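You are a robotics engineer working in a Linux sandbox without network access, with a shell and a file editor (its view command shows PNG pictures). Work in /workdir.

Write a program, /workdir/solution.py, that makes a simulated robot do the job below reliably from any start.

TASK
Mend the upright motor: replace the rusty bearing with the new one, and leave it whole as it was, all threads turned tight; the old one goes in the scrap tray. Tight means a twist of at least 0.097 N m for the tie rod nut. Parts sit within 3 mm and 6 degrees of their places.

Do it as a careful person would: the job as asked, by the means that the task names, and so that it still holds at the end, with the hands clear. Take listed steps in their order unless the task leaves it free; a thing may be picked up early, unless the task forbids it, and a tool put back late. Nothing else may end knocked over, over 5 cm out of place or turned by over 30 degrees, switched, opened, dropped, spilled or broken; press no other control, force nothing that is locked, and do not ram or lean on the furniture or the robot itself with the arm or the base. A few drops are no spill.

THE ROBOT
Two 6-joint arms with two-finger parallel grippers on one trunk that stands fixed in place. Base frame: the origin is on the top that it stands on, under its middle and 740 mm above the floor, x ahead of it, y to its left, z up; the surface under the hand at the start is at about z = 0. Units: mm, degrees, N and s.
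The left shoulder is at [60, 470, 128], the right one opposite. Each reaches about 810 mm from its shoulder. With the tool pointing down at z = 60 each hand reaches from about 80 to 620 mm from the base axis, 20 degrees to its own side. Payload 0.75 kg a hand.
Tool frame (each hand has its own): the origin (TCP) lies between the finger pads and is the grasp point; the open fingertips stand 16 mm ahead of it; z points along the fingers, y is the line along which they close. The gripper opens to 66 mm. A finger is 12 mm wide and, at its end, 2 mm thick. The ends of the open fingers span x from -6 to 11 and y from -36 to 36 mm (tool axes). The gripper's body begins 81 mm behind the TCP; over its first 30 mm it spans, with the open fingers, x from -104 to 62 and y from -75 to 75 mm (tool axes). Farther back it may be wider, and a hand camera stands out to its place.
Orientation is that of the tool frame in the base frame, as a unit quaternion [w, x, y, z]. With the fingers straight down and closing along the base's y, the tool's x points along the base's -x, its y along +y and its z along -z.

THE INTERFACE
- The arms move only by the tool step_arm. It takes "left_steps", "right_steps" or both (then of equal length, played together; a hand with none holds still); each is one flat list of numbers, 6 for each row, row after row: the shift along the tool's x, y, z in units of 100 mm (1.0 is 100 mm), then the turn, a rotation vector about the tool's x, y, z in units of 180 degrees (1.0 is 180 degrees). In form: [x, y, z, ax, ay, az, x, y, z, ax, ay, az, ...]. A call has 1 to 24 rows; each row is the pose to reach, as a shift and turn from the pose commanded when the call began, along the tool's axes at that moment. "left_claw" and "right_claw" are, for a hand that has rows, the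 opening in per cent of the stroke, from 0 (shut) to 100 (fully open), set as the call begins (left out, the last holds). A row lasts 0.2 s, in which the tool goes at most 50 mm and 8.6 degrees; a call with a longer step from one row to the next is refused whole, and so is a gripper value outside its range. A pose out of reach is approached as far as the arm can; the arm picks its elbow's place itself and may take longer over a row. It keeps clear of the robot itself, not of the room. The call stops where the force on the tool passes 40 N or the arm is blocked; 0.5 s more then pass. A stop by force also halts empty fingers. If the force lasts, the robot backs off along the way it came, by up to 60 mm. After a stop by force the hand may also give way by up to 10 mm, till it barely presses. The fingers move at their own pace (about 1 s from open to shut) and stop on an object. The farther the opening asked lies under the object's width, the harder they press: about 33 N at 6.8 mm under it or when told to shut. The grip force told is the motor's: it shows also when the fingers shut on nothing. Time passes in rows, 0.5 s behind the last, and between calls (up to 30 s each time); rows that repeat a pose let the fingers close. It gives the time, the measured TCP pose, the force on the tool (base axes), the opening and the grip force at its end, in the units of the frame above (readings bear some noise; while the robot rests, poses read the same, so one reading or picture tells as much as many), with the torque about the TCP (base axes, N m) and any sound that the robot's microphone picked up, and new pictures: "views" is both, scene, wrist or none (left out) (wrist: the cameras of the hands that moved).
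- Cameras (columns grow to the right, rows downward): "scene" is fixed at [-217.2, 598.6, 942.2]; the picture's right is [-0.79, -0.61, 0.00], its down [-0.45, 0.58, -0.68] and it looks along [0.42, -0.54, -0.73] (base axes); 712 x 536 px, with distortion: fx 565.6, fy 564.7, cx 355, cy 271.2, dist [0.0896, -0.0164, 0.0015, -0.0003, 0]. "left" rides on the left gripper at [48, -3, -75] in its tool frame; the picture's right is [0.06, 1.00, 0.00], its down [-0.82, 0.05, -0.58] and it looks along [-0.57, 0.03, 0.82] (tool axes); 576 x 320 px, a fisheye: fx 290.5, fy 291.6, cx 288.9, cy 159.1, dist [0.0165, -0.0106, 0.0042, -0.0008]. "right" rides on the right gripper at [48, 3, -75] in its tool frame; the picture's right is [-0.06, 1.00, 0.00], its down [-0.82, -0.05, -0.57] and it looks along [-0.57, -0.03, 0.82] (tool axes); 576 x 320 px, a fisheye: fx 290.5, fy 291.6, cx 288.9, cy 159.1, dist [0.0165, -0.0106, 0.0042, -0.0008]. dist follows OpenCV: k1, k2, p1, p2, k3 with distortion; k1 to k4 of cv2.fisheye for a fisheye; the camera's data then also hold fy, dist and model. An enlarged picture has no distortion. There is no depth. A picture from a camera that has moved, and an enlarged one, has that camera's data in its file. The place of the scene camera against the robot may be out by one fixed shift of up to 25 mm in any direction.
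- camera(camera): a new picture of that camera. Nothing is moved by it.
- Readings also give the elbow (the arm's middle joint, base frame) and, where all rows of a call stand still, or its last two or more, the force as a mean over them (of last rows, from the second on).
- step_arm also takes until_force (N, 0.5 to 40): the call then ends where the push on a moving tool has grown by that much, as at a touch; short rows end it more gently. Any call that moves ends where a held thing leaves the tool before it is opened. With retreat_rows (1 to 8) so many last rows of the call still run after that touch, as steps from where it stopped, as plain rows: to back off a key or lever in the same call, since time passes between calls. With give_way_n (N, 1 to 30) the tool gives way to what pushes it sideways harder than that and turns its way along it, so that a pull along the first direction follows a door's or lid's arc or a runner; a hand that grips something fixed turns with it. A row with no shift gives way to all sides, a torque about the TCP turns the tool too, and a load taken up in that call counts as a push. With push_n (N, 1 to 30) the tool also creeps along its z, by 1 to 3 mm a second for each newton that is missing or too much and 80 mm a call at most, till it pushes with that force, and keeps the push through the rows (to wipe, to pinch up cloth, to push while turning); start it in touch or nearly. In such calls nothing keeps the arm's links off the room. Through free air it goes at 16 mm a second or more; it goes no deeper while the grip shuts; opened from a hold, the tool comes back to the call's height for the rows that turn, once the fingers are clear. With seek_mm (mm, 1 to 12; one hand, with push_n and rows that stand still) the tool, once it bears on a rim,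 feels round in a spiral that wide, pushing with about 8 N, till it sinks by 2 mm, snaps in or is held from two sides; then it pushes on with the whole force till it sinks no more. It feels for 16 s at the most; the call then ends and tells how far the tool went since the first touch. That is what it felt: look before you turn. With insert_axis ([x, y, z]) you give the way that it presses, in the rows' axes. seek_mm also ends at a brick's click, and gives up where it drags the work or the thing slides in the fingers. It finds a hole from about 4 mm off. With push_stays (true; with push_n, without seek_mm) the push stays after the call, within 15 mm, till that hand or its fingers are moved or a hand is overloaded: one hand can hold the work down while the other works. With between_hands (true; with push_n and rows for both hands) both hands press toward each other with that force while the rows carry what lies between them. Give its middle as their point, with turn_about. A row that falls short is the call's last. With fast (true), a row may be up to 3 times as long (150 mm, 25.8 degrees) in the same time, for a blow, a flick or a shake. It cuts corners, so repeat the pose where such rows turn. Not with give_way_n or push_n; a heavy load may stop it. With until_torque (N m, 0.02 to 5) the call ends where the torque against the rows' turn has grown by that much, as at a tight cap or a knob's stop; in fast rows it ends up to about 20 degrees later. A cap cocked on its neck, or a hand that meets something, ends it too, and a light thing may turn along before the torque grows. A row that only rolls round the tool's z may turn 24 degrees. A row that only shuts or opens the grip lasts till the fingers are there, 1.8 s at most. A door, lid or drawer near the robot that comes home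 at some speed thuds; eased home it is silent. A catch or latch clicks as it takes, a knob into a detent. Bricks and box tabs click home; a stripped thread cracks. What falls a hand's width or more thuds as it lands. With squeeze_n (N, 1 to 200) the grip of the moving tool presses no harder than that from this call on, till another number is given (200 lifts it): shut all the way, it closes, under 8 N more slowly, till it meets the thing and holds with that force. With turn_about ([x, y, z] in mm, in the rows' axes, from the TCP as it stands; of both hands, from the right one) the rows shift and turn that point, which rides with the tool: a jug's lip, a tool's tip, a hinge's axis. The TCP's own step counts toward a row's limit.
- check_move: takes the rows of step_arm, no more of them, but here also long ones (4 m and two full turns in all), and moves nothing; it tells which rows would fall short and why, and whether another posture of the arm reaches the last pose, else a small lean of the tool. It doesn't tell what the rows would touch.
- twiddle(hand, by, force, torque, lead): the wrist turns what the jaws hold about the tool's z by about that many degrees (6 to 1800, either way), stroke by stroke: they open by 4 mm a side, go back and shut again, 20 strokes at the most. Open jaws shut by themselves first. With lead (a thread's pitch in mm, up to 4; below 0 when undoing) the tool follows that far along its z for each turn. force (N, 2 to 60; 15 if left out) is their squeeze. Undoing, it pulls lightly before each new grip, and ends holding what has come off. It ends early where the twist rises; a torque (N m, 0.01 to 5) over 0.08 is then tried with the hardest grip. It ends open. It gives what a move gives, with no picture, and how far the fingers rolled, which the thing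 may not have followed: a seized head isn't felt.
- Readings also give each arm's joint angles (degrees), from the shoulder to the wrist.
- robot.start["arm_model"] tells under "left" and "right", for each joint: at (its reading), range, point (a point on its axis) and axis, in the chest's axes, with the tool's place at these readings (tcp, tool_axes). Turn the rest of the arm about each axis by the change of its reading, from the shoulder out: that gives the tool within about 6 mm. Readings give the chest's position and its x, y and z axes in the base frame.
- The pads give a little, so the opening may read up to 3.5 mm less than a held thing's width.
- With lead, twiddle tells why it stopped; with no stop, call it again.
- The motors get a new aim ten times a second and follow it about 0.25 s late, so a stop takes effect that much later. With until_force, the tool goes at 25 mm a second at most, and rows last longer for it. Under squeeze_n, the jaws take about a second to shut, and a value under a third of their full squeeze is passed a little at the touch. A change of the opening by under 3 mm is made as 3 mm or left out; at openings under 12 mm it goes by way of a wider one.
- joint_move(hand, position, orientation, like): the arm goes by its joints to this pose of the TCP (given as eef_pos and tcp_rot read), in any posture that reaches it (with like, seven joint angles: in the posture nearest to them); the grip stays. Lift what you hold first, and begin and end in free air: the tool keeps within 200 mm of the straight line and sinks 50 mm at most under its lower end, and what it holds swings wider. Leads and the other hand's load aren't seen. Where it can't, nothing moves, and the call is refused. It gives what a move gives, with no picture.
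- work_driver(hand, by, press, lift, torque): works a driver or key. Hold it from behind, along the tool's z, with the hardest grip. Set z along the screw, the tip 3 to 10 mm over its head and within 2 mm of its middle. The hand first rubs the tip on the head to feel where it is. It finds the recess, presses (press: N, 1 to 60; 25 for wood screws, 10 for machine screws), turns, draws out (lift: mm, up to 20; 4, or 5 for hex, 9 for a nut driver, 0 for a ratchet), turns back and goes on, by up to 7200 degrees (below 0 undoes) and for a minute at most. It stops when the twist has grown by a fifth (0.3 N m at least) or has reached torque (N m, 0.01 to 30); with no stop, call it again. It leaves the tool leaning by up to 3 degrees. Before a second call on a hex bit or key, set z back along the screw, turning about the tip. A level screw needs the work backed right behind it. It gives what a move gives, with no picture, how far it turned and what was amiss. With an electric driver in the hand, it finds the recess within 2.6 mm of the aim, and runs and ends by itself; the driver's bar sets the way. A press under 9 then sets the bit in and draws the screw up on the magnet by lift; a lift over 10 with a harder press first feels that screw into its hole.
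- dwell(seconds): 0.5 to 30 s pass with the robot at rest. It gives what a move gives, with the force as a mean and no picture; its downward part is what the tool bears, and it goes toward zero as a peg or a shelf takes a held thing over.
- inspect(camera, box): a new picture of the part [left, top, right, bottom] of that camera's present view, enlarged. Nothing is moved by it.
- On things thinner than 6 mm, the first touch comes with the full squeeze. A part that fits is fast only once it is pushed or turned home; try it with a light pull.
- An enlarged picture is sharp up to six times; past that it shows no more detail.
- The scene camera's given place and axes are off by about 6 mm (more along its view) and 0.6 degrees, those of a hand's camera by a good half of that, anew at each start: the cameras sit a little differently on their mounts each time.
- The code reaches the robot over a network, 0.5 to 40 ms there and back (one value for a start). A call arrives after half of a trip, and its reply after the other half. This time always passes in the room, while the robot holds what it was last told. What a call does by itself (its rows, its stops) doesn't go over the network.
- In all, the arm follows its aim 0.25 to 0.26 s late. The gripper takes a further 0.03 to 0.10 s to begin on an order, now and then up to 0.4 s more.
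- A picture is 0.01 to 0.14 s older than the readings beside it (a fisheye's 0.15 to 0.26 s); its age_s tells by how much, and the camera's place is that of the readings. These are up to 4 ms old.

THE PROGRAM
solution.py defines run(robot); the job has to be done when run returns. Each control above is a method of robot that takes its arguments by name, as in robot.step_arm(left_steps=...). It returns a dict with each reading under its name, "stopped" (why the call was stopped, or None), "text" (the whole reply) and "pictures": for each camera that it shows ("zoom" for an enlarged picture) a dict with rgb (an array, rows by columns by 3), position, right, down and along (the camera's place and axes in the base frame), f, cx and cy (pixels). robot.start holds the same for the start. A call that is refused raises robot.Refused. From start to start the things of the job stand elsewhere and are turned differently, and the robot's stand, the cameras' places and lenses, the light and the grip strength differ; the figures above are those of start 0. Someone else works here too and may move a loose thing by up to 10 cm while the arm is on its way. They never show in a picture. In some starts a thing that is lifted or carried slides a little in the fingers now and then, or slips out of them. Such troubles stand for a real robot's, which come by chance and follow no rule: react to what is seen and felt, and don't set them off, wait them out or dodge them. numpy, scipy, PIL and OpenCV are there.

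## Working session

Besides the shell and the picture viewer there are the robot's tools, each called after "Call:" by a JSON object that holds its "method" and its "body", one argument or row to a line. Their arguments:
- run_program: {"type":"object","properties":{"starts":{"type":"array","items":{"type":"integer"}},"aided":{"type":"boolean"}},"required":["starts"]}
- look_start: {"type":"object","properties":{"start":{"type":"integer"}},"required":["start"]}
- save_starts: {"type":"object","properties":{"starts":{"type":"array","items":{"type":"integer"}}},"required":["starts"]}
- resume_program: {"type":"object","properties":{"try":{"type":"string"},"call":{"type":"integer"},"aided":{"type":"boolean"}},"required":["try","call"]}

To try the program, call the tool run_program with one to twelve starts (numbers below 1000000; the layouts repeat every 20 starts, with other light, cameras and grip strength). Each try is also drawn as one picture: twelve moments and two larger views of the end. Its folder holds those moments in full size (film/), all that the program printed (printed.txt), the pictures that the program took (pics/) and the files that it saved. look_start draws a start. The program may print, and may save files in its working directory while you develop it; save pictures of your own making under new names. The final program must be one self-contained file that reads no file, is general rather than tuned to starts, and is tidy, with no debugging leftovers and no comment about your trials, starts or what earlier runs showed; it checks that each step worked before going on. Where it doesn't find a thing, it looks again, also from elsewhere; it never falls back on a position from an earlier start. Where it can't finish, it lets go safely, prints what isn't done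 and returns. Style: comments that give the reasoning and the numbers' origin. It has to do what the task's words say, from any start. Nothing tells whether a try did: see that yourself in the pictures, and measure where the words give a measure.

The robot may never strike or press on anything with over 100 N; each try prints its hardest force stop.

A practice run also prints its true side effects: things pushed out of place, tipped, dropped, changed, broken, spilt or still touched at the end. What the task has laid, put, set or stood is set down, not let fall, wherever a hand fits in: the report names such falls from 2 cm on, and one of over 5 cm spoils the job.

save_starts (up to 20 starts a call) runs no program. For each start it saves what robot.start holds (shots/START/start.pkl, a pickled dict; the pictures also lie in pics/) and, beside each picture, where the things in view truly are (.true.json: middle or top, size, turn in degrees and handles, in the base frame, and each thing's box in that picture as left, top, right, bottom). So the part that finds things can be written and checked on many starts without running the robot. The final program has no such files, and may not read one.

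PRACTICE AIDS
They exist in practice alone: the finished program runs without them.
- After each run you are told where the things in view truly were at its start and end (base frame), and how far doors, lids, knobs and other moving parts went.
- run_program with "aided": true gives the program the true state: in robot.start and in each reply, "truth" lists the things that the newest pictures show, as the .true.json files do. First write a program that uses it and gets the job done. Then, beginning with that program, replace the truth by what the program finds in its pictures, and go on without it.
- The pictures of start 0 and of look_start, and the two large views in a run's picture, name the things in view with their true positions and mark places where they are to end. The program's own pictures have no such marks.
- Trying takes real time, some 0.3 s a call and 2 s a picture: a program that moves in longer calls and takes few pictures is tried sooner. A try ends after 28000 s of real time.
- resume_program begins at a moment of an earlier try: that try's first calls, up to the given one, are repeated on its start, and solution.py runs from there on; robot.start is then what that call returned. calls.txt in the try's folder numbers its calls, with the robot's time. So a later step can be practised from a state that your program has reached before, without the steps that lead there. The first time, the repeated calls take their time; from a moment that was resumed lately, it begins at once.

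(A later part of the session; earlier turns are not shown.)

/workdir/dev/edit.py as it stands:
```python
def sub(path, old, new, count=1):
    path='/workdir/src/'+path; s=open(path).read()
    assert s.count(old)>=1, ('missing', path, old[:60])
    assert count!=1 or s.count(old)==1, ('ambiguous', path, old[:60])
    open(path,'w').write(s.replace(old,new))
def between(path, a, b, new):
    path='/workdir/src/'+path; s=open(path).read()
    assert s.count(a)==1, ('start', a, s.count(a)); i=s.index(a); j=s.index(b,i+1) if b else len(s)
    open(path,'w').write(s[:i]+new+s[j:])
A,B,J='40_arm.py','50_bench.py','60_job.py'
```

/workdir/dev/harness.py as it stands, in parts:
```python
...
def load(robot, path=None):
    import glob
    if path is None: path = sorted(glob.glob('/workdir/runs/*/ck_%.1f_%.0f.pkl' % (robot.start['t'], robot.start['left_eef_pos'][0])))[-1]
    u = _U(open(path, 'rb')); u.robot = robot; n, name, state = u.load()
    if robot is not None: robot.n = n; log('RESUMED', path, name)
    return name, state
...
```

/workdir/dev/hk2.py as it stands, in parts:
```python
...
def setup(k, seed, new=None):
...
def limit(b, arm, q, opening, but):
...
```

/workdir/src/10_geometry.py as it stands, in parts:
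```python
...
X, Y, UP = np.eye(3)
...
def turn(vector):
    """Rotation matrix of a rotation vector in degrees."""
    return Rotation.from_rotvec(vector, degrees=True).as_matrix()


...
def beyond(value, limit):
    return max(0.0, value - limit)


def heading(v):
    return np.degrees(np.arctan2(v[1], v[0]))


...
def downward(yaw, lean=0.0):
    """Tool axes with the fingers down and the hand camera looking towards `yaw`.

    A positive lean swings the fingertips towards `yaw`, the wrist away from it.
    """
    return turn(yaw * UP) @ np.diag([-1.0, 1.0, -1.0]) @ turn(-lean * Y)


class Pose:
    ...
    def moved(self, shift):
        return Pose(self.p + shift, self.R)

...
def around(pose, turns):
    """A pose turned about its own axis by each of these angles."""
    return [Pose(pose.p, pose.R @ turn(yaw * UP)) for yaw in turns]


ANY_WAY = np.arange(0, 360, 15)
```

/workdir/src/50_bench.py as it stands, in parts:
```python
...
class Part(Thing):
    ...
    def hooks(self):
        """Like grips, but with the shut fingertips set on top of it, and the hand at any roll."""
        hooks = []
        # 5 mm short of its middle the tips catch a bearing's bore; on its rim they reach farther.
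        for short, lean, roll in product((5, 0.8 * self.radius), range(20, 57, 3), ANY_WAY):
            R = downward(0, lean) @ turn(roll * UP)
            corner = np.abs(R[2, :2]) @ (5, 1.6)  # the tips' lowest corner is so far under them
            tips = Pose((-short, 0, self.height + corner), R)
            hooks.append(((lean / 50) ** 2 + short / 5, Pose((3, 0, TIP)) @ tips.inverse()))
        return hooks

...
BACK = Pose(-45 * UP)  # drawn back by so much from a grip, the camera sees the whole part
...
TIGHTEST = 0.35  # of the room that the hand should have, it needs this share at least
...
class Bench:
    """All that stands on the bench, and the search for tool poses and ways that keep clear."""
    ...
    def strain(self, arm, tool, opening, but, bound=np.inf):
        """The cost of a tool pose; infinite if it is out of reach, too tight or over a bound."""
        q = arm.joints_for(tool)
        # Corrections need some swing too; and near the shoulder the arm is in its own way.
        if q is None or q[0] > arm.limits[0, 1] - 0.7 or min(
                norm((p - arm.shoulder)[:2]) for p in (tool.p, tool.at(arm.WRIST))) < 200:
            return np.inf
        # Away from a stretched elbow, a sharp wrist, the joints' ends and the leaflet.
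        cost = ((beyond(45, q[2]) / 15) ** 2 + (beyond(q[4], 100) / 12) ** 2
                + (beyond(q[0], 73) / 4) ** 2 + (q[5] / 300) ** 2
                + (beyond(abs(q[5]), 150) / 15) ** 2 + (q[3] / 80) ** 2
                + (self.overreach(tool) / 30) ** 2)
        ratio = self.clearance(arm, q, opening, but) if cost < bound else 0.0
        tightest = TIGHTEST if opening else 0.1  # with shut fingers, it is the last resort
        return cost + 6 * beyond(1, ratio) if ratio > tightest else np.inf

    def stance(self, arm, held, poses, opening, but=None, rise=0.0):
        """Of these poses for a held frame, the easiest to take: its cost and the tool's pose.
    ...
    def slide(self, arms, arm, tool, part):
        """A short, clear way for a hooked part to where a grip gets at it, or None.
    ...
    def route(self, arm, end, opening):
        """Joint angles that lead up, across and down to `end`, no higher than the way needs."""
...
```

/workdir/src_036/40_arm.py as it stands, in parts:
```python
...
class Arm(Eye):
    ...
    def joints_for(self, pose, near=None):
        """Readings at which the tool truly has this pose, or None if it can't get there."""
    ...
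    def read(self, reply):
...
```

View /workdir/runs/037_start2/film.png

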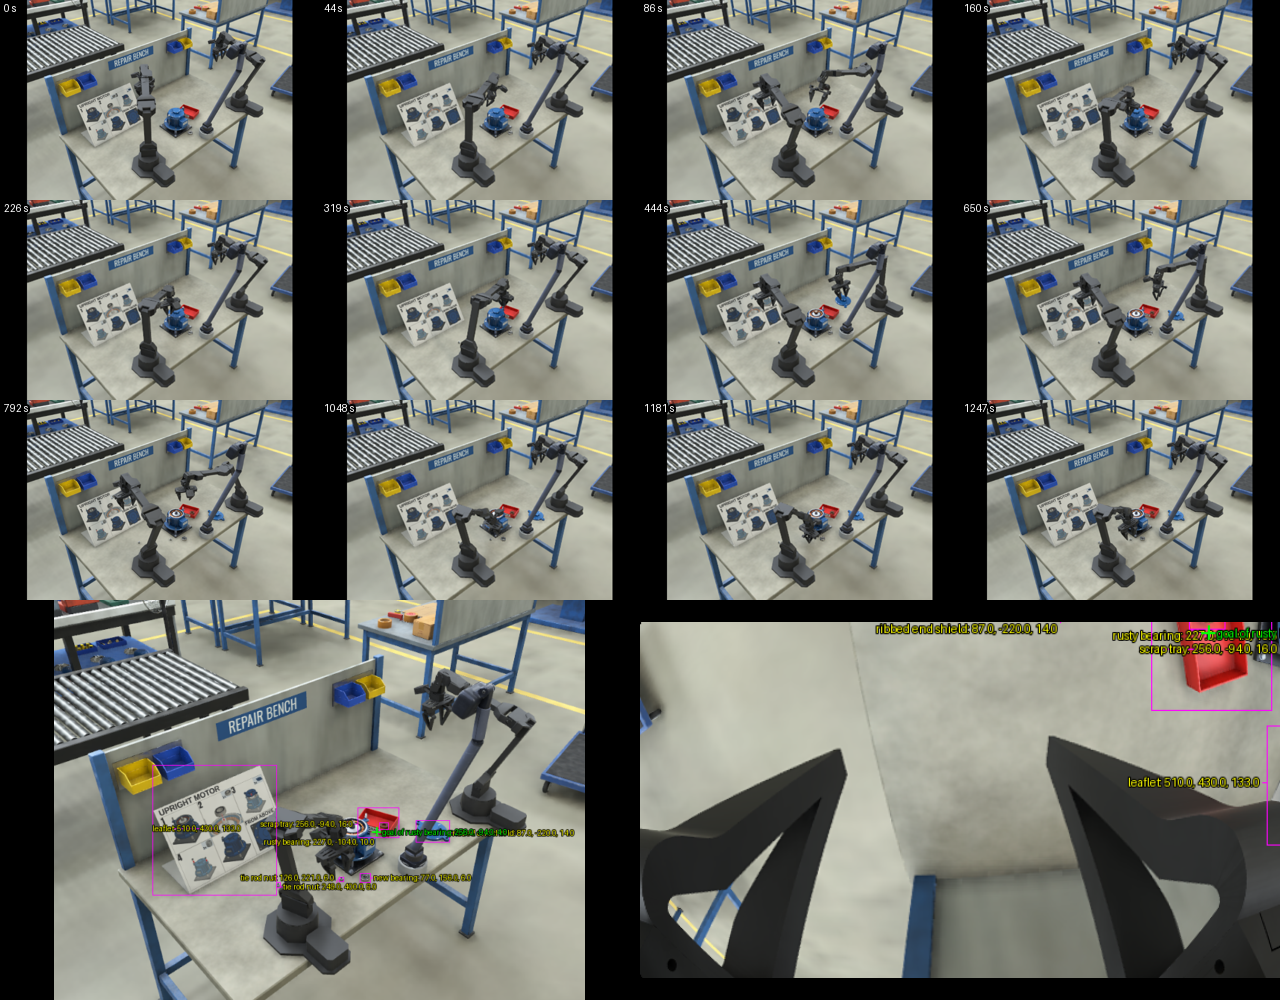

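```bash
cd /workdir; cut -c1-250 runs/037_start2/log.txt | sed -n 121,330p | grep -vE "candidates|match_found|TRUE|> find|> spot|< spot" | head -100
```

```text
 > put_aside(new bearing)  #417
  > drag(new bearing)  #417
   slide([left, right], left, <[ 83.5 162.9  28.7] y96.4 t29.0>, new bearing) -> [[23.3 86.9  0. ], [17.8 -9.1  0. ]]  (0c 3.1s)
    travel(right, <[ 285. -437.  310.] y180.0 t0.0>) -> None q[  8.1 -22.1  95.8   0.7 108.   10.3] lag[-0.66 -0.38 -0.2   0.3  -0.23 -0.05] F[-1.  0.  0.] w66.0 tip[ 287.8 -435.1  295. ] (2c 0.1s)
   travel(left, <[ 93.5 182.3  68.1] y96.4 t29.0>) -> None q[ 69.6 -14.6 144.   37.4  36.6 -50.7] lag[-0.04 -0.23 -0.19  0.09 -0.07  0.12] F[-1. -0.  3.] w0.0 tip[ 88.5 176.   53.8] (4c 0.2s)
   check(left, new bearing) -> True <[ 72.5 146.5   0.5] y-0.0 t0.0> fit(0.40/73 <[ 72.5 146.5   0.5] y-0.0 t0.4> d[-0.8  0.3  0.5 -0.4 -0.2 -0. ]) v530 (2c 0.2s)
   settle(<[ 82.7 163.2  34.2] y96.4 t29.0>) -> True gap[-0.49  0.45  0.35 -0.77  0.23 -0.03] (3c 0.0s)
   lower(<[ 82.7 163.2  28.2] y96.4 t29.0>, [ 0.  0. 16.]) -> None q[ 74.   -4.4 143.6  46.1  27.2 -57.3] lag[ 0.05 -0.27 -0.12 -0.77  0.32  0.66] F[0. 2. 5.] w0.0 tip[ 79.4 154.2  14.6] (3c 0.0s)
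   shift([-0. -0. -4.]) -> None q[ 73.9  -4.2 143.6  47.3  27.1 -58.3] lag[ 0.1   0.29  0.16 -0.51 -0.3   0.06] F[ 0.  3. 12.] w0.0 tip[ 78.9 152.8  14.6] (1c 0.0s)
   shift([23.3 86.9  0. ], [17.8 -9.1  0. ]) -> None q[ 74.5 -12.  146.8   9.6  40.5 -24.9] lag[ 0.2  -0.86  0.05 -0.55  0.19  0.69] F[ 0. -4. -2.] w0.0 tip[101.5 242.    8.9] (1c 0.0s)
   shift([ 0.  0. 15.]) -> None q[ 74.5 -14.6 146.2   8.6  44.6 -23.5] lag[ 0.15 -0.87 -0.76 -0.18  0.1   0.17] F[ 1.  0. -6.] w0.0 tip[100.5 248.   20.3] (1c 0.0s)
 > grasp(new bearing, left, <[ 99.6 236.9  19.6] y-165.0 t8.0>)  #433
  travel(left, <[105.7 238.5  64.2] y-165.0 t8.0>) -> None q[ 73.1 -13.7 138.4   9.2  56.   77.8] lag[-0.46 -0.08 -0.03  0.37 -0.1  -0.62] F[-0. -1.  3.] w51.6 tip[103.1 237.9  49.1] (1c 0.1s)
  check(left, new bearing) -> False None fit(0.18/21 <[ 75.2 154.2   4.3] y-0.0 t0.2> d[-4.  -3.5  4.3  0.2  0.1 -0. ]) v533 (4c 0.5s)
 < grasp -> False  (5c 0.6s)
  > search(new bearing)  #438
   travel(left, <[207.7 292.7 217.2] y30.0 t15.0>) -> None q[ 63.5 -25.3 118.1 -15.   87.9 -90.5] lag[-0.37 -0.18 -0.09 -0.17  0.12 -0.47] F[-0. -1.  3.] w65.6 tip[211.8 294.9 202.2] (2c 0.1s)
  < search -> [left, fit(0.49/117 <[ 74.  151.2  -0.1] y-0.0 t0.4> d[-0.3 -0.6 -0.1 -0.2 -0.4  0. ])]  (5c 0.5s)
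 > put_aside(new bearing)  #443
  > drag(new bearing)  #443
   slide([left, right], left, <[ 84.4 172.2  26.5] y-87.3 t26.0>, new bearing) -> [[23.3 86.9  0. ], [ 17.3 -10.    0. ]]  (0c 3.2s)
   travel(left, <[ 94.2 189.3  66.9] y-87.3 t26.0>) -> None q[ 69.6 -14.7 143.   32.2  39.1 131.7] lag[-0.04  0.11 -0.02  0.53 -0.07 -0.78] F[ 1. -0.  3.] w0.0 tip[ 91.9 183.6  53.1] (2c 0.1s)
   check(left, new bearing) -> True <[ 73.4 151.8   0. ] y-0.0 t0.0> fit(0.48/112 <[ 73.4 151.8  -0. ] y-0.0 t0.4> d[-0.5  0.6 -0.  -0.2  0.3 -0. ]) v536 (2c 0.3s)
   settle(<[ 83.8 172.8  31.5] y-87.3 t26.0>) -> True gap[-0.17  0.6  -1.69  0.06  0.19  0.33] (12c 0.0s)
   lower(<[ 83.8 172.8  25.5] y-87.3 t26.0>, [ 0.  0. 16.]) -> None q[ 73.6  -4.9 143.9  41.7  28.8 123.6] lag[ 0.07  0.06 -0.04 -0.78  0.18  1.24] F[-0.  4.  9.] w0.0 tip[ 80.9 164.4  11.7] (5c 0.0s)
   shift([-0. -0. -4.]) -> None q[ 73.5  -4.6 143.9  42.9  28.5 122.7] lag[ 0.18  0.6   0.2  -0.76 -0.34  0.72] F[ 1.  9. 21.] w0.0 tip[ 80.7 162.9  11.4] (1c 0.0s)
   shift([23.3 86.9  0. ], [ 17.3 -10.    0. ]) -> None q[ 75.1 -11.9 147.8   6.7  40.8 155.4] lag[ 0.1  -0.86 -0.04 -0.36  0.44  0.51] F[ 2. -5. -2.] w0.0 tip[103.2 253.1   3.6] (1c 0.0s)
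   shift([ 0.  0. 15.]) -> None q[ 75.2 -14.8 147.5   6.   44.8 156.5] lag[-0.02 -0.7  -1.1  -0.13  0.51  0.03] F[ 1.  1. -5.] w0.0 tip[101.4 259.9  15. ] (1c 0.0s)
 > grasp(new bearing, left, <[100.4 243.2  19.1] y-165.0 t8.0>)  #468
  travel(left, <[106.4 244.8  63.7] y-165.0 t8.0>) -> None q[ 72.2 -14.8 139.8   9.5  55.7  77.3] lag[-0.35  0.2  -0.17  0.32  0.19 -0.75] F[ 0. -1.  3.] w52.2 tip[103.8 244.9  47.4] (1c 0.1s)
  check(left, new bearing) -> False None fit(0.17/19 <[ 75.9 154.3   2.5] y-0.0 t0.5> d[-4.  -4.6  2.5 -0.3  0.4 -0. ]) v539 (4c 0.5s)
 < grasp -> False  (5c 0.6s)
  > search(new bearing)  #473
   travel(left, <[208.5 299.  217.2] y30.0 t15.0>) -> None q[ 62.7 -26.1 119.1 -14.9  88.1 -91.4] lag[-0.49 -0.05 -0.31 -0.18  0.09 -0.56] F[-1. -1.  2.] w66.0 tip[211.4 301.8 200. ] (2c 0.1s)
  < search -> [left, fit(0.49/117 <[ 74.2 152.5   0.3] y-0.0 t0.3> d[-0.1 -0.6  0.3 -0.2 -0.3 -0. ])]  (5c 0.5s)
 > put_aside(new bearing)  #478
  > drag(new bearing)  #478
   slide([left, right], left, <[ 84.  168.5  29.1] y95.7 t26.0>, new bearing) -> [[23.3 86.9  0. ], [17.8 -9.1  0. ]]  (0c 3.0s)
   travel(left, <[ 93.  186.1  69.5] y95.7 t26.0>) -> None q[ 71.  -15.1 142.9  30.9  37.9 -43.4] lag[-0.09  0.07 -0.15  0.38 -0.   -0.41] F[ 0. -1.  3.] w0.0 tip[ 90.6 180.3  54.9] (1c 0.1s)
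   check(left, new bearing) -> True <[ 74.1 152.6   0. ] y-0.0 t0.0> fit(0.41/70 <[ 74.1 152.6  -0.1] y-0.0 t0.3> d[-0.1  0.  -0.4  0.3 -0.2 -0. ]) v542 (2c 0.2s)
   settle(<[ 84.  168.5  33.8] y95.7 t26.0>) -> True gap[-0.41  0.06 -0.82  0.43 -0.08 -0.4 ] (4c 0.0s)
   lower(<[ 84.  168.5  27.8] y95.7 t26.0>, [ 0.  0. 16.]) -> None q[ 74.3  -5.5 144.3  42.2  27.2 -53.2] lag[-0.17 -0.16 -0.09 -0.77 -0.06  0.37] F[-1.  1.  7.] w0.0 tip[ 80.6 161.6  13.8] (4c 0.0s)
   shift([-0. -0. -4.]) -> None q[ 74.4  -5.3 144.3  43.3  26.6 -54.6] lag[-0.23  0.42  0.15 -0.53 -0.27  0.17] F[ 0.  5. 16.] w0.0 tip[ 80.8 159.4  13.8] (1c 0.0s)
   shift([23.3 86.9  0. ], [17.8 -9.1  0. ]) -> None q[ 74.7 -12.4 147.4   6.8  40.9 -22.1] lag[ 0.21 -1.07  0.13 -0.29  0.06  0.21] F[ 2. -5. -3.] w0.0 tip[105.5 249.6   6.9] (1c 0.0s)
   shift([ 0.  0. 15.]) -> None q[ 74.7 -15.2 147.    6.3  44.9 -21.6] lag[ 0.2  -0.92 -0.88 -0.28  0.14  0.37] F[ 0. -0. -4.] w0.0 tip[103.7 255.8  18.4] (1c 0.0s)
 > grasp(new bearing, left, <[103.5 242.7  19.1] y180.0 t8.0>)  #493
  travel(left, <[109.8 242.7  63.7] y180.0 t8.0>) -> None q[ 72.1 -12.6 137.7   9.   58.2  61.9] lag[-0.56 -0.06 -0.19  0.04 -0.11 -0.52] F[ 0. -1.  3.] w52.3 tip[105.3 243.7  47.5] (1c 0.1s)
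  check(left, new bearing) -> True <[ 76. 153.   0.] y-0.0 t0.0> fit(0.46/109 <[ 76.  153.   -0.6] y-0.0 t1.0> d[ 0.7 -0.2 -0.6  0.3  0.9  0. ]) v545 (4c 0.5s)
 < grasp -> False  (5c 0.6s)
 > put_aside(new bearing)  #498
  > drag(new bearing)  #498
   slide([left, right], left, <[ 85.8 169.   28.8] y95.7 t26.0>, new bearing) -> [[23.3 86.9  0. ], [17.8 -9.1  0. ]]  (0c 3.0s)
   travel(left, <[ 94.8 186.6  69.2] y95.7 t26.0>) -> None q[ 70.3 -14.6 142.8  31.2  37.8 -44.5] lag[-0.05 -0.34 -0.    0.11  0.23  0.11] F[ 0. -1.  4.] w0.0 tip[ 93.9 179.5  53.9] (1c 0.1s)
   check(left, new bearing) -> True <[ 75.9 152.7   0. ] y-0.0 t0.0> fit(0.41/69 <[ 75.9 152.7  -0. ] y-0.0 t0.9> d[-0.1 -0.5 -0.   0.9 -0.1  0. ]) v546 (2c 0.2s)
   settle(<[ 85.7 168.6  33.8] y95.7 t26.0>) -> True gap[ 0.45  0.66  0.09 -0.05 -0.04 -0.06] (0c 0.0s)
   lower(<[ 85.7 168.6  27.8] y95.7 t26.0>, [ 0.  0. 16.]) -> None q[ 74.6  -5.2 143.6  39.9  27.8 -51.3] lag[-0.26  0.01  0.1  -0.43 -0.26 -0.01] F[ 0.  2. 12.] w0.0 tip[ 81.  161.1  13.7] (3c 0.0s)
   shift([-0. -0. -4.]) -> None q[ 74.6  -5.  143.6  41.2  27.2 -52.6] lag[-0.26  0.63  0.29 -0.42 -0.46 -0.14] F[ 0.  6. 19.] w0.0 tip[ 81.1 159.   13.8] (1c 0.0s)
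   shift([23.3 86.9  0. ], [17.8 -9.1  0. ]) -> None q[ 75.1 -11.7 147.1   6.2  41.  -21.9] lag[ 0.03 -0.98 -0.03 -0.49  0.35  0.37] F[ 2. -5. -2.] w0.0 tip[105.  249.6   5.2] (1c 0.0s)
   shift([ 0.  0. 15.]) -> None q[ 75.1 -14.4 146.6   5.7  45.1 -21.6] lag[ 0.05 -0.88 -0.9  -0.39  0.29  0.64] F[-0.  1. -5.] w0.0 tip[103.6 255.5  17.1] (1c 0.0s)
! take: the new bearing can't be got hold of
TROUBLE the new bearing can't be got hold of
> recover()  #509
> take(new bearing, [<[204.7 100.3 135. ] y0.5 t0.0>..24])  #513
 > grasp(new bearing, left, <[104.5 243.2  19.1] y180.0 t8.0>)  #513
  travel(left, <[110.8 243.2  63.7] y180.0 t8.0>) -> None q[ 71.9 -12.6 137.9   8.9  57.7  62. ] lag[-0.5  -0.15 -0.19  0.16  0.25 -0.75] F[-0. -1.  2.] w52.0 tip[107.1 243.4  46.6] (1c 0.1s)
  check(left, new bearing) -> True <[ 77.2 152.2   0. ] y-0.0 t0.0> fit(0.47/110 <[ 77.2 152.2  -0.2] y0.0 t0.1> d[ 0.9 -0.3 -0.2  0.   0.1  0. ]) v549 (4c 0.6s)
 < grasp -> False  (5c 0.6s)
 > put_aside(new bearing)  #518
  > drag(new bearing)  #518
   slide([left, right], left, <[ 87.1 168.1  28.8] y95.7 t26.0>, new bearing) -> [[23.3 86.9  0. ], [17.8 -9.1  0. ]]  (0c 2.2s)
   travel(left, <[ 96.  185.7  69.2] y95.7 t26.0>) -> None q[ 69.8 -15.  142.9  31.1  38.4 -44.5] lag[ 0.29  0.22 -0.32  0.38 -0.2  -0.17] F[ 1. -1.  3.] w0.0 tip[ 94.9 182.1  54.5] (1c 0.1s)
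   check(left, new bearing) -> True <[ 77.  151.7   0. ] y-0.0 t0.0> fit(0.41/64 <[ 77.  151.7  -0.3] y-0.0 t0.8> d[-0.3 -0.5 -0.3  0.8 -0.2 -0. ]) v550 (2c 0.2s)
   settle(<[ 86.8 167.7  33.8] y95.7 t26.0>) -> True gap[ 0.71  0.81  1.4  -0.45  0.35  0.27] (3c 0.0s)
   lower(<[ 86.8 167.7  27.8] y95.7 t26.0>, [ 0.  0. 16.]) -> None q[ 74.5  -4.8 142.7  37.1  28.6 -48.3] lag[-0.18 -0.41 -0.47  0.38 -0.08 -0.51] F[-1.  4.  2.] w0.0 tip[ 83.7 161.2  13.5] (2c 0.0s)
   shift([-0. -0. -4.]) -> None q[ 74.5  -4.6 142.7  38.2  28.2 -49.3] lag[-0.16  0.09 -0.14  0.45 -0.46 -0.83] F[-1.  8. 11.] w0.0 tip[ 83.7 159.   13.4] (1c 0.0s)
   shift([23.3 86.9  0. ], [17.8 -9.1  0. ]) -> None q[ 75.1 -11.5 145.5   5.4  42.4 -20.9] lag[-0.01 -1.03  0.12 -0.11  0.21  0.13] F[ 3. -6. -2.] w0.0 tip[108.1 244.   10.6] (1c 0.0s)
   shift([ 0.  0. 15.]) -> None q[ 75.2 -14.2 145.3   5.   46.1 -20.3] lag[-0.06 -0.94 -1.04 -0.06  0.44  0.01] F[ 1.  0. -5.] w0.0 tip[106.2 250.9  21.2] (1c 0.0s)
 > grasp(new bearing, left, <[106.  236.8  19.1] y180.0 t8.0>)  #530
  travel(left, <[112.3 236.8  63.7] y180.0 t8.0>) -> None q[ 72.1 -11.4 136.5   8.9  57.6  61.8] lag[-0.58 -0.32 -0.1   0.22  0.32 -0.42] F[-1. -2.  2.] w52.2 tip[108.8 235.6  47.2] (1c 0.1s)
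  check(left, new bearing) -> True <[ 78.9 155.4   0. ] y-0.0 t0.0> fit(0.49/115 <[ 78.9 155.4  -0.4] y0.0 t1.0> d[-0.1 -0.8 -0.4  0.6  0.8 -0. ]) v553 (4c 0.5s)
 < grasp -> False  (5c 0.6s)
 > put_aside(new bearing)  #535
  > drag(new bearing)  #535
   slide([left, right], left, <[ 88.8 171.4  28.8] y95.7 t26.0>, new bearing) -> [[23.3 86.9  0. ], [17.8 -9.1  0. ]]  (0c 2.3s)
   travel(left, <[ 97.7 188.9  69.2] y95.7 t26.0>) -> None q[ 69.4 -15.7 143.4  31.1  38.5 -44.6] lag[-0.11  0.22 -0.3   0.52  0.05 -0.68] F[ 1. -1.  3.] w0.0 tip[ 95.6 184.5  55.2] (1c 0.1s)
   check(left, new bearing) -> True <[ 79.  154.9   0. ] y-0.0 t0.0> fit(0.42/70 <[ 79.  154.9  -0.2] y-0.0 t0.8> d[ 0.  -0.6 -0.2  0.8 -0.2  0. ]) v554 (2c 0.2s)
   settle(<[ 88.8 170.8  33.8] y95.7 t26.0>) -> True gap[-0.1   0.51  0.58 -0.63  0.1  -0.03] (4c 0.0s)
   lower(<[ 88.8 170.8  27.8] y95.7 t26.0>, [ 0.  0. 16.]) -> None q[ 73.5  -5.  143.1  39.1  28.8 -51.1] lag[-0.1  -0.19 -0.15 -0.51  0.04  0.23] F[-1.  3.  8.] w0.0 tip[ 85.7 162.   14. ] (3c 0.0s)
   shift([-0. -0. -4.]) -> None q[ 73.5  -4.8 143.1  39.9  28.6 -52.2] lag[-0.06  0.4   0.16 -0.16 -0.58 -0.04] F[-0.  8. 17.] w0.0 tip[ 85.4 160.6  14. ] (1c 0.0s)
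   shift([23.3 86.9  0. ], [17.8 -9.1  0. ]) -> None q[ 74.3 -11.6 146.3   6.2  42.3 -22.5] lag[-0.21 -0.93  0.02 -0.35  0.12  0.17] F[ 1. -5. -3.] w0.0 tip[107.9 249.3   7.7] (1c 0.0s)
   shift([ 0.  0. 15.]) -> None q[ 74.3 -14.2 146.    5.6  46.  -21.8] lag[-0.22 -0.97 -1.05 -0.17  0.38  0.06] F[ 1.  0. -5.] w0.0 tip[106.5 255.8  18.3] (1c 0.0s)
 > grasp(new bearing, left, <[106.1 243.6  19.1] y180.0 t8.0>)  #549
  travel(left, <[112.4 243.6  63.7] y180.0 t8.0>) -> None q[ 71.1 -12.4 137.4   9.2  58.2  60.8] lag[-0.32 -0.34  0.25  0.06 -0.19 -0.17] F[-1. -1.  3.] w52.0 tip[109.5 242.4  48.4] (1c 0.1s)
  check(left, new bearing) -> True <[ 79.9 155.8   0. ] y-0.0 t0.0> fit(0.48/113 <[ 79.9 155.8  -0.4] y0.0 t1.0> d[-0.5 -0.9 -0.4  0.5  0.9  0. ]) v557 (4c 0.5s)
 < grasp -> False  (5c 0.6s)
 > put_aside(new bearing)  #554
  > drag(new bearing)  #554
   slide([left, right], left, <[ 89.7 171.8  28.8] y95.7 t26.0>, new bearing) -> [[23.3 86.9  0. ], [17.8 -9.1  0. ]]  (0c 2.5s)
   travel(left, <[ 98.7 189.4  69.2] y95.7 t26.0>) -> None q[ 69.4 -15.5 143.5  31.2  38.4 -44.7] lag[-0.29  0.11 -0.23  0.54  0.08 -0.89] F[ 1. -0.  4.] w0.0 tip[ 95.8 184.9  54.2] (1c 0.1s)
   check(left, new bearing) -> True <[ 79.8 155.6   0. ] y-0.0 t0.0> fit(0.42/67 <[ 79.8 155.6  -0.2] y-0.0 t0.7> d[-0.1 -0.3 -0.2  0.7 -0.1 -0. ]) v558 (2c 0.3s)
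```

```bash
cd /workdir; cat > /tmp/e5.py <<'EOF'
exec(open('/workdir/dev/edit.py').read())
between(B, '''        # 5 mm short of its middle the tips catch''', '''            R = downward(0, lean) @ turn(roll * UP)
''', '''        # Friction alone won't drag a bearing, so the tips dip into its bore: best near the middle.
        for short, lean, roll in product((2, 5), range(20, 57, 3), ANY_WAY):
''')
sub(B, '''hooks.append(((lean / 50) ** 2 + short / 5, ''', '''hooks.append(((lean / 50) ** 2 + short / 3, ''')
sub(B, '''        q = arm.joints_for(tool)
        # Corrections need some swing too; and near the shoulder the arm is in its own way.
        if q is None or q[0] > arm.limits[0, 1] - 0.7 or min(''', '''        q, margin = arm.joints_for(tool), 1.0 if opening else 0.25  # a hook is the last resort
        # Corrections need some swing too; and near the shoulder the arm is in its own way.
        if q is None or q[0] > arm.limits[0, 1] - 0.7 * margin or min(''')
sub(B, '''        tightest = TIGHTEST if opening else 0.1  # with shut fingers, it is the last resort
        return cost + 6 * beyond(1, ratio) if ratio > tightest else np.inf
''', '''        return cost + 6 * beyond(1, ratio) if ratio > TIGHTEST * margin else np.inf
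''')
EOF
python3 /tmp/e5.py; (for s in 1 2 7; do python3 dev/plansim.py $s 2 2>&1 | sed -E 's/\| .*rus:/| rus:/' | cut -c1-400; done > /tmp/p1.txt) & (for s in 4 8 3; do python3 dev/plansim.py $s 2 2>&1 | sed -E 's/\| .*rus:/| rus:/' | cut -c1-400; done > /tmp/p2.txt); wait; cat /tmp/p1.txt /tmp/p2.txt
```

```text
 2 ok leaf(136, 'take the second nut off', array([250., 320.,  17.])) cpu93 | rus:l4/1.2 new:- new:- new:- 79s DRAG[82. 72.]>[ 82. -79.] new:r24/1.4 new:l0/0.0 end:l0/0.1 fir:l0/0.2 fir:l0/0.0 sec:l4/0.4 sec:l0/0.0
 2 ok leaf(136, 'take the second nut off', array([250., 320.,  17.])) cpu95 | rus:l4/1.2 new:- new:- new:- 81s DRAG[82. 72.]>[ 81. -78.] new:r24/1.4 new:l0/0.0 end:l0/0.1 fir:l0/0.2 fir:l0/0.0 sec:l4/0.4 sec:l0/0.0
 2 ok leaf(136, 'take the second nut off', array([250., 320.,  17.])) cpu92 | rus:l8/1.2 new:- new:- new:- 77s DRAG[82. 72.]>[ 81. -77.] new:r24/1.6 new:l0/0.0 end:l0/0.1 fir:l0/0.2 fir:l0/0.0 sec:l4/0.4 sec:l0/0.0
 2 FAIL ['put the new bearing on: the right arm has no clear way to [106.  24.  51.]'] leaf(136, 'take the second nut off', array([250., 320.,  17.])) cpu88 | rus:l4/1.2 new:- new:- new:-
 2 ok leaf(136, 'take the second nut off', array([250., 320.,  17.])) cpu92 | rus:l8/1.2 new:- new:- new:- 78s DRAG[82. 72.]>[ 83. -78.] new:r24/1.3 new:l0/0.0 end:l0/0.1 fir:l0/0.2 fir:l0/0.0 sec:l4/0.4 sec:l0/0.0
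 2 ok leaf(136, 'take the second nut off', array([250., 320.,  17.])) cpu114 | rus:l4/1.2 new:- new:- new:- 99s DRAG[82. 72.]>[ 85. -38.] new:r20/1.2 new:l0/0.0 end:l0/0.1 fir:l0/0.2 fir:l0/0.0 sec:l4/0.4 sec:l0/0.0
```

```bash
cd /workdir; cat > /tmp/e6.py <<'EOF'
exec(open('/workdir/dev/edit.py').read())
between(J, '''        hooks, poses = [], around(part.pose, range(0, 360, 3))
''', '''            if move:
''', '''        bench, hooks, poses = self.bench, [], around(part.pose, range(0, 360, 3))
        for (price, held), arm in product(part.hooks(), self.arms):
            cost, tool = bench.stance(arm, held, poses, 0, part)
            hooks += [(price + cost, arm, tool)] if tool else []
        for _, arm, tool in sorted(hooks, key=by_cost)[:30]:
            move = (bench.route(arm, arm.joints_for(tool @ BACK), 0)
                    and bench.slide(self.arms, arm, tool, part))
''')
EOF
python3 /tmp/e6.py; python3 - <<'EOF'
import json
for k in range(20):
    T = {}
    for c in ('left', 'right', 'scene'):
        for t in json.load(open(f'/workdir/shots/{k}/pics/000_{c}.true.json'))['things']: T[t['name']] = t
    print(k, {n[:7]: ((t.get('centre') or t['top'])[:2], t['yaw']) for n, t in T.items() if n in ('leaflet', 'scrap tray', 'ribbed end shield', 'new bearing')})
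EOF
python3 dev/plansim.py 4 2 | cut -c1-600
```

```text
0 {'ribbed ': ([200.0, 100.0], -90.0), 'new bea': ([27.0, -95.0], -101.0), 'scrap t': ([213.0, -157.0], -52.0), 'leaflet': ([567.0, 304.0], -88.0)}
1 {'ribbed ': ([200.0, -100.0], -90.0), 'new bea': ([52.0, -149.0], -102.0), 'scrap t': ([222.0, -324.0], -5.0), 'leaflet': ([460.0, 180.0], -104.0)}
2 {'ribbed ': ([200.0, 100.0], -90.0), 'new bea': ([82.0, 72.0], 79.0), 'scrap t': ([251.0, -85.0], -165.0), 'leaflet': ([510.0, 430.0], -90.0)}
3 {'ribbed ': ([150.0, 50.0], -90.0), 'new bea': ([132.0, -89.0], -54.0), 'scrap t': ([200.0, -250.0], -90.0), 'leaflet': ([481.0, 256.0], -93.0)}
4 {'ribbed ': ([150.0, 50.0], -90.0), 'new bea': ([3.0, -141.0], -80.0), 'scrap t': ([200.0, -250.0], -90.0), 'leaflet': ([411.0, 279.0], -103.0)}
5 {'ribbed ': ([200.0, 100.0], -90.0), 'new bea': ([293.0, -49.0], 24.0), 'scrap t': ([153.0, -210.0], -174.0), 'leaflet': ([515.0, 328.0], -104.0)}
6 {'ribbed ': ([200.0, 100.0], -90.0), 'new bea': ([221.0, -35.0], 42.0), 'scrap t': ([250.0, -200.0], -90.0), 'leaflet': ([479.0, 272.0], -104.0)}
7 {'ribbed ': ([200.0, 100.0], -90.0), 'new bea': ([133.0, -52.0], 50.0), 'scrap t': ([250.0, -200.0], -90.0), 'leaflet': ([439.0, 403.0], -77.0)}
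8 {'ribbed ': ([200.0, 100.0], -90.0), 'new bea': ([69.0, -78.0], -169.0), 'scrap t': ([219.0, -143.0], -97.0), 'leaflet': ([444.0, 422.0], -76.0)}
9 {'ribbed ': ([200.0, 100.0], -90.0), 'new bea': ([15.0, -113.0], -19.0), 'scrap t': ([225.0, -129.0], 70.0), 'leaflet': ([393.0, 489.0], -95.0)}
10 {'ribbed ': ([200.0, 100.0], -90.0), 'new bea': ([215.0, -53.0], -170.0), 'scrap t': ([250.0, -200.0], -90.0), 'leaflet': ([457.0, 277.0], -100.0)}
11 {'ribbed ': ([200.0, 0.0], -90.0), 'new bea': ([33.0, -255.0], 133.0), 'scrap t': ([208.0, -206.0], 103.0), 'leaflet': ([485.0, 229.0], -85.0)}
12 {'ribbed ': ([200.0, 50.0], -90.0), 'new bea': ([88.0, -122.0], -111.0), 'scrap t': ([248.0, -126.0], 62.0), 'leaflet': ([501.0, 328.0], -85.0)}
13 {'ribbed ': ([200.0, 50.0], -90.0), 'new bea': ([181.0, -298.0], 75.0), 'scrap t': ([226.0, -150.0], 116.0), 'leaflet': ([531.0, 356.0], -103.0)}
14 {'ribbed ': ([200.0, 100.0], -90.0), 'new bea': ([84.0, -43.0], -103.0), 'scrap t': ([244.0, -107.0], -74.0), 'leaflet': ([388.0, 444.0], -72.0)}
15 {'ribbed ': ([200.0, 100.0], -90.0), 'new bea': ([91.0, -134.0], 117.0), 'scrap t': ([250.0, -200.0], -90.0), 'leaflet': ([411.0, 497.0], -72.0)}
16 {'ribbed ': ([200.0, 100.0], -90.0), 'new bea': ([165.0, -87.0], 82.0), 'scrap t': ([250.0, -200.0], -90.0), 'leaflet': ([460.0, 245.0], -86.0)}
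17 {'ribbed ': ([150.0, 100.0], -90.0), 'new bea': ([112.0, -71.0], 71.0), 'scrap t': ([200.0, -200.0], -90.0), 'leaflet': ([447.0, 373.0], -85.0)}
18 {'ribbed ': ([200.0, 100.0], -90.0), 'new bea': ([155.0, -3.0], -133.0), 'scrap t': ([181.0, -163.0], -172.0), 'leaflet': ([526.0, 256.0], -89.0)}
19 {'ribbed ': ([200.0, 100.0], -90.0), 'new bea': ([21.0, -180.0], -48.0), 'scrap t': ([250.0, -200.0], -90.0), 'leaflet': ([492.0, 343.0], -93.0)}
 2 FAIL ['put the new bearing on: the new bearing is hemmed in'] leaf(136, 'take the second nut off', array([250., 320.,  17.])) cpu89 | end:l0/0.1 end:r20/1.5 bare[150 280] fir:l0/0.0 bare[230 360] sec:l0/0.0 bare[250 320] end:l0/0.1 end:r20/1.5 bare[150 280] end:l0/0.1 rus:l4/1.2 new:- new:- new:-
```

```bash
cd /workdir; cat > /tmp/rt.py <<'EOF'
import sys; seeds = sys.argv[1:]; sys.argv=['x']
exec(open('/workdir/dev/hk2.py').read())
Bench.plan = _plan
for seed in map(int, seeds):
    job = setup(2, seed); b = job.bench; part = b.new
    arm = [a for a in job.arms if a.name == 'right'][0]; hooks = []
    for price, held in part.hooks():
        if price < 2.4: continue
        c, tool = b.stance(arm, held, around(part.pose, range(90, 135, 3)), 0, part)
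        if tool: hooks.append((c + price, tool))
    for c, tool in sorted(hooks, key=by_cost)[:6]:
        q = arm.joints_for(tool); print('seed', seed, '%.1f' % c, 'tilt %.0f head %.0f' % (tool.tilt, heading(tool.R[:, 2])), q.round(1), limit(b, arm, q, 0, part))
        for dz in (0, 40, 80, 120):
            q = arm.joints_for((tool @ BACK).moved(dz * UP)); print('    ', dz, q is not None and limit(b, arm, q, 0, None))
EOF
python3 /tmp/rt.py 4
```

```text
seed 4 11.5 tilt 53 head 120 [ 75.8  29.4 106.2  88.9  32.9 169.6] ['top 0.25@[ 18.  76. -72.]', 'motor 0.18@[ 52.  11. -72.]']
     0 ['scrap tray 0.93@[ 18.  76. -72.]']
     40 False
     80 []
     120 []
```

```bash
cd /workdir; grep -nE "INJECT|TROUBLE" runs/036_start49/log.txt | cut -c1-200; n=$(grep -n "TROUBLE INJECTED ('end shield', 'off')" runs/036_start49/log.txt | cut -d: -f1); sed -n "$n,+75p" runs/036_start49/log.txt | cut -c1-260
```

```text
1:INJECT {('end shield', 'off'): 0.0, ('rusty bearing', 'off'): 0.3270196601204976}
238:TROUBLE INJECTED ('end shield', 'off') at <[204.8 101.6 169.2] y0.0 t0.4>
242:TROUBLE the right arm was stopped: the held thing left the tool
279:TROUBLE the right arm was stopped: stopped in row 5 (right hand): the force on the tool passed its limit at 40 N (the readings are from after the stop); the commanded pose is now the measured one
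348:TROUBLE INJECTED ('rusty bearing', 'off') at <[207.9  27.1 179.8] y70.2 t17.7>
352:TROUBLE the right arm was stopped: the held thing left the tool
425:TROUBLE the rusty bearing is hemmed in
445:TROUBLE the rusty bearing is hemmed in
465:TROUBLE the rusty bearing is hemmed in
485:TROUBLE the rusty bearing is hemmed in
TROUBLE INJECTED ('end shield', 'off') at <[204.8 101.6 169.2] y0.0 t0.4>
  ! travel: the right arm was stopped: the held thing left the tool
 ! carry: the right arm was stopped: the held thing left the tool
! put_aside: the right arm was stopped: the held thing left the tool
TROUBLE the right arm was stopped: the held thing left the tool
   TRUE ribbed end shield [209.0, 101.0, 154.0] [156.0, 112.0, 28.0] yaw -83.0 tilt 8
   TRUE new bearing [15.0, -113.0, 6.0] [35.0, 35.0, 11.0] yaw -19.0 tilt 0
   TRUE tie rod nut [166.0, 259.0, 6.0] [15.0, 13.0, 11.0] yaw 30.0 tilt 0
   TRUE tie rod nut [206.0, 321.0, 6.0] [15.0, 13.0, 11.0] yaw 15.0 tilt 0
   TRUE scrap tray None [128.0, 88.0] yaw 70.0 tilt None
   TRUE leaflet [393.0, 489.0, 133.0] [420.0, 193.0, 265.0] yaw -95.0 tilt 0
   TRUE scrap tray [225.0, -129.0, 16.0] [140.0, 100.0, 32.0] yaw 70.0 tilt 0
> recover()  #288
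> find(end shield)  #291
 > search(end shield)  #291
  travel(right, <[207.2  12.3 206.9] y-90.0 t5.0>) -> None q[ 72.5  27.   55.7   1.6  92.4 -12.9] lag[ 0.24 -2.18  0.42  0.11 -0.6  -0.43] F[ 4. 11.  3.] w65.9 tip[209.4  13.7 190.1] (2c 0.1s)
  fix(right) -> fit(0.38/489 <[203.7 100.7  -0. ] y-0.0 t0.0> d[ 0.1 -0.1  0.  -0.   0.  -0.1]) v064 trim[0.04 0.05 0.05 0.11 0.2  0.04] (2c 0.4s)
  > spot(right, end shield, [204.3 101.9 173.9], 140)  #295
   candidates(., [ 74.3 -28.1], [334.3 231.9], 140) -> [[210.7 100.3 140. ]..4] [211. 100.] [133. 191.] [240. 199.] [106. -23.] v065 (0c 0.0s)
   match_found(., [204.3 101.9 140. ]) -> fit(0.64/298 <[209.9 101.6 139.7] y6.4 t7.9> d[ 7.4  0.6 -0.5 -3.   7.3  6.6]) end shield v066 (0c 9.0s)
  < spot -> fit(0.64/298 <[209.9 101.6 139.7] y6.4 t7.9> d[ 7.4  0.6 -0.5 -3.   7.3  6.6])  (2c 9.1s)
 < search -> [right, fit(0.64/298 <[209.9 101.6 139.7] y6.4 t7.9> d[ 7.4  0.6 -0.5 -3.   7.3  6.6])]  (6c 9.6s)
> put_aside(end shield)  #297
 > free_spot(end shield, [209.9 101.6 139.7], [[0.07, left, <[ 3.   0.  29.5] y180.0 t0.0>], [2.59, right, <[10.8  0.  29.5] y-117.8 t24.0>]])  #297
   travel(right, <[ 185.4 -311.7  186.1] y-30.0 t15.0>) -> None q[ 67.1 -30.3 127.8 -14.5  83.8 -77.7] lag[-0.53  0.16 -0.13 -0.14 -0.14  0.19] F[-2.  1.  3.] w65.9 tip[ 186.5 -312.3  169.9] (1c 0.1s)
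  bare(right, [  90. -260.    0.], 96.00) -> True v067 (3c 0.1s)
 < free_spot -> [<[  90. -260.    0.] y0.0 t0.0>..24]  (3c 1.7s)
 > grasp(end shield, right, <[218.6  96.2 167.3] y121.6 t34.1>)  #300
  travel(right, <[237.5  79.4 204.6] y121.6 t34.1>) -> None q[ 61.5  40.7  38.1  33.1  91.4 124.6] lag[-0.35  0.41 -2.71  0.62  0.62  0.84] F[ -7. -12.  -4.] w65.9 tip[229.1  82.8 194.7] (2c 0.1s)
   fix(right) -> None FAILED fit(0.15/170 <[203.2 101.8   0.8] y-0.0 t0.5> d[ 2.4  2.   0.5 -0.2  0.5 -0.1])v068 trim[ 0.16  0.03 -0.02  0.01 -0.04  0.02] (2c 0.7s)
  check(right, end shield) -> True <[209.8 101.3 139.2] y6.5 t7.9> fit(0.59/271 <[209.8 101.3 139.2] y6.5 t7.9> d[-0.1 -0.3 -0.4  0.   0.   0.1]) v069 (3c 0.9s)
  settle(<[218.6  95.9 166.9] y121.7 t34.2>) -> True gap[-0.5   0.03  0.75 -0.26 -0.37 -0.4 ] (1c 0.0s)
  > lift(right, end shield)  #308
   shift([ 0.   0.  33.3]) -> None q[ 64.2  46.1  34.   32.5  90.8 127.2] lag[-0.27 -1.85 -2.16  1.39  1.    0.63] F[ -9. -13. -17.] w46.4 tip[212.1 103.8 162.9] foot<[209.7 102.7 149.4] y6.0 t8.9> (1c 0.0s)
   check_hold(right) -> None v070 0.56 held [-8.54 -0.05 26.99] [ 19.9 -35.5 -57.2] d[ 0.5 -0.1 -0.1 -5.1 -4.1  1. ] q[ 64.2  46.1  33.9  32.5  90.8 127.2] lag[-0.28 -1.87 -2.08  1.4   0.95  0.69] F[0] w46.4 tip[212.1 103.8 163.1] foot<[211.2 101.4 149.4] y6.5
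 < grasp -> True  (11c 1.2s)
 > carry(right, [<[  90. -260.    0.] y0.0 t0.0>..24], 30)  #311
   CALL 312 step_arm {} -> stopped in row 5 (right hand): the force on the tool passed its limit at 40 N (the readings are from after the stop); the commanded pose is now the measured one
  ! travel: the right arm was stopped: stopped in row 5 (right hand): the force on the tool passed its limit at 40 N (the readings are from after the stop); the commanded pose is now the measured one
 ! carry: the right arm was stopped: stopped in row 5 (right hand): the force on the tool passed its limit at 40 N (the readings are from after the stop); the commanded pose is now the measured one
! put_aside: the right arm was stopped: stopped in row 5 (right hand): the force on the tool passed its limit at 40 N (the readings are from after the stop); the commanded pose is now the measured one
TROUBLE the right arm was stopped: stopped in row 5 (right hand): the force on the tool passed its limit at 40 N (the readings are from after the stop); the commanded pose is now the measured one
   TRUE ribbed end shield [202.0, 99.0, 156.0] [156.0, 112.0, 28.0] yaw -91.0 tilt 8
   TRUE new bearing [15.0, -113.0, 6.0] [35.0, 35.0, 11.0] yaw -19.0 tilt 0
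   TRUE tie rod nut [166.0, 259.0, 6.0] [15.0, 13.0, 11.0] yaw 30.0 tilt 0
   TRUE tie rod nut [206.0, 321.0, 6.0] [15.0, 13.0, 11.0] yaw 15.0 tilt 0
   TRUE scrap tray None [128.0, 88.0] yaw 70.0 tilt None
   TRUE leaflet [393.0, 489.0, 133.0] [420.0, 193.0, 265.0] yaw -95.0 tilt 0
   TRUE scrap tray [225.0, -129.0, 16.0] [140.0, 100.0, 32.0] yaw 70.0 tilt 0
> recover()  #313
   CALL 316 step_arm {'until_force': 18} -> stopped in row 9 (right hand): the force on the tool changed by as much as was asked; the commanded pose now lies on the row's line, as far along as the tool got
> find(end shield)  #319
 > search(end shield)  #319
  travel(right, <[213.4  -0.1 206.9] y-90.0 t5.0>) -> None q[ 71.4  24.2  60.5   1.7  90.4 -14.3] lag[ 0.48 -1.98 -0.01 -0.15 -0.18 -0.33] F[ 4. 12.  4.] w65.9 tip[214.8   0.9 188.6] (2c 0.1s)
  fix(right) -> fit(0.38/489 <[202.8 100.9  -0.3] y0.2 t0.1> d[-0.   0.2 -0.2 -0.   0.   0.1]) v071 trim[ 0.15 -0.14  0.21  0.12  0.12 -0.04] (2c 0.5s)
  > spot(right, end shield, [210.4  89.4 139.4], 140)  #323
   candidates(., [ 80.4 -40.6], [340.4 219.4], 140) -> [[203.5  90.6 140. ], [109.8 -29.9 140. ], [243.6 189.6 140. ]] [203.  91.] [110. -30.] [244. 190.] v072 (0c 0.0s)
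   match_found(., [210.4  89.4 140. ]) -> fit(0.55/269 <[203.2 100.2 135.6] y0.5 t7.7> d[-3.3 10.2 -3.7  2.2 15.9 -0.4]) end shield v073 (0c 8.3s)
  < spot -> fit(0.55/269 <[203.2 100.2 135.6] y0.5 t7.7> d[-3.3 10.2 -3.7  2.2 15.9 -0.4])  (2c 8.4s)
 < search -> [right, fit(0.55/269 <[203.2 100.2 135.6] y0.5 t7.7> d[-3.3 10.2 -3.7  2.2 15.9 -0.4])]  (6c 8.9s)
> put_aside(end shield)  #325
 > free_spot(end shield, [203.2 100.2 135.6], [[0.05, left, <[ 3.   0.  29.5] y180.0 t0.0>], [2.57, right, <[-7.4  0.  28.6] y116.1 t32.0>]])  #325
   travel(right, <[ 205.4 -311.7  186.1] y-30.0 t15.0>) -> None q[ 61.8 -28.3 126.2 -14.8  82.3 -82.4] lag[-0.32  0.02  0.07 -0.21 -0.39  0.16] F[1. 1. 3.] w65.9 tip[ 207.4 -313.   170.9] (1c 0.1s)
  bare(right, [ 110. -260.    0.], 96.00) -> False v074 (3c 0.1s)
   travel(right, <[ 185.4 -311.7  186.1] y-30.0 t15.0>) -> None q[ 66.4 -30.7 127.8 -14.6  83.7 -76.9] lag[ 0.26 -0.55 -0.23 -0.02  0.26 -0.68] F[3. 4. 2.] w65.9 tip[ 188.7 -314.2  170.8] (1c 0.0s)
  bare(right, [  90. -260.    0.], 96.00) -> True v075 (3c 0.0s)
 < free_spot -> [<[  90. -260.    0.] y0.0 t0.0>..24]  (6c 1.9s)
 > grasp(end shield, right, <[207.   96.3 164.6] y119.0 t24.9>)  #331
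  travel(right, <[218.1  81.  205.4] y119.0 t24.9>) -> None q[ 66.7  36.4  43.   21.5  86.7 131.8] lag[ 0.13 -0.26 -1.6   0.25  0.28  0.66] F[ -5. -12.  -4.] w65.9 tip[215.7  84.8 191.9] (2c 0.1s)
   fix(right) -> None FAILED fit(0.20/172 <[198.8  99.2  13.8] y0.1 t2.2> d[ 1.   8.6 13.5 -2.   1.   0. ])v076 trim[ 0.01  0.13 -0.07 -0.07 -0.14 -0.02] (2c 0.6s)
  check(right, end shield) -> True <[203.5 100.2 135.2] y0.4 t7.7> fit(0.59/264 <[203.5 100.2 135.2] y0.4 t7.7> d[ 0.2 -0.  -0.4 -0.  -0.2 -0.1]) v077 (3c 0.8s)
  settle(<[207.2  96.3 164.2] y119.0 t24.8>) -> True gap[-0.41  0.35  1.12  0.01  0.17 -0.32] (11c 0.1s)
  > lift(right, end shield)  #349
   shift([ 0.   0.  40.1]) -> None q[ 68.7  40.5  36.2  21.   89.  135.1] lag[-0.06 -0.96 -0.98  0.15 -0.01  0.41] F[ -5. -12.  -6.] w46.4 tip[203.  100.5 189.3] foot<[203.4  99.7 177.8] y0.6 t7.7> (1c 0.0s)
   check_hold(right) -> None v078 0.58 held [-9.27  0.84 35.63] [ 10.6 -23.7 -59.4] d[ -0.   -1.4 -10.2   7.3   1.5  -0.3] q[ 68.7  40.5  36.2  21.   89.  135.1] lag[-0.07 -0.96 -1.    0.17  0.01  0.38] F[0] w46.4 tip[203.  100.5 189.2] foot<[203.1 100.2 167.5
 < grasp -> True  (21c 1.2s)
```

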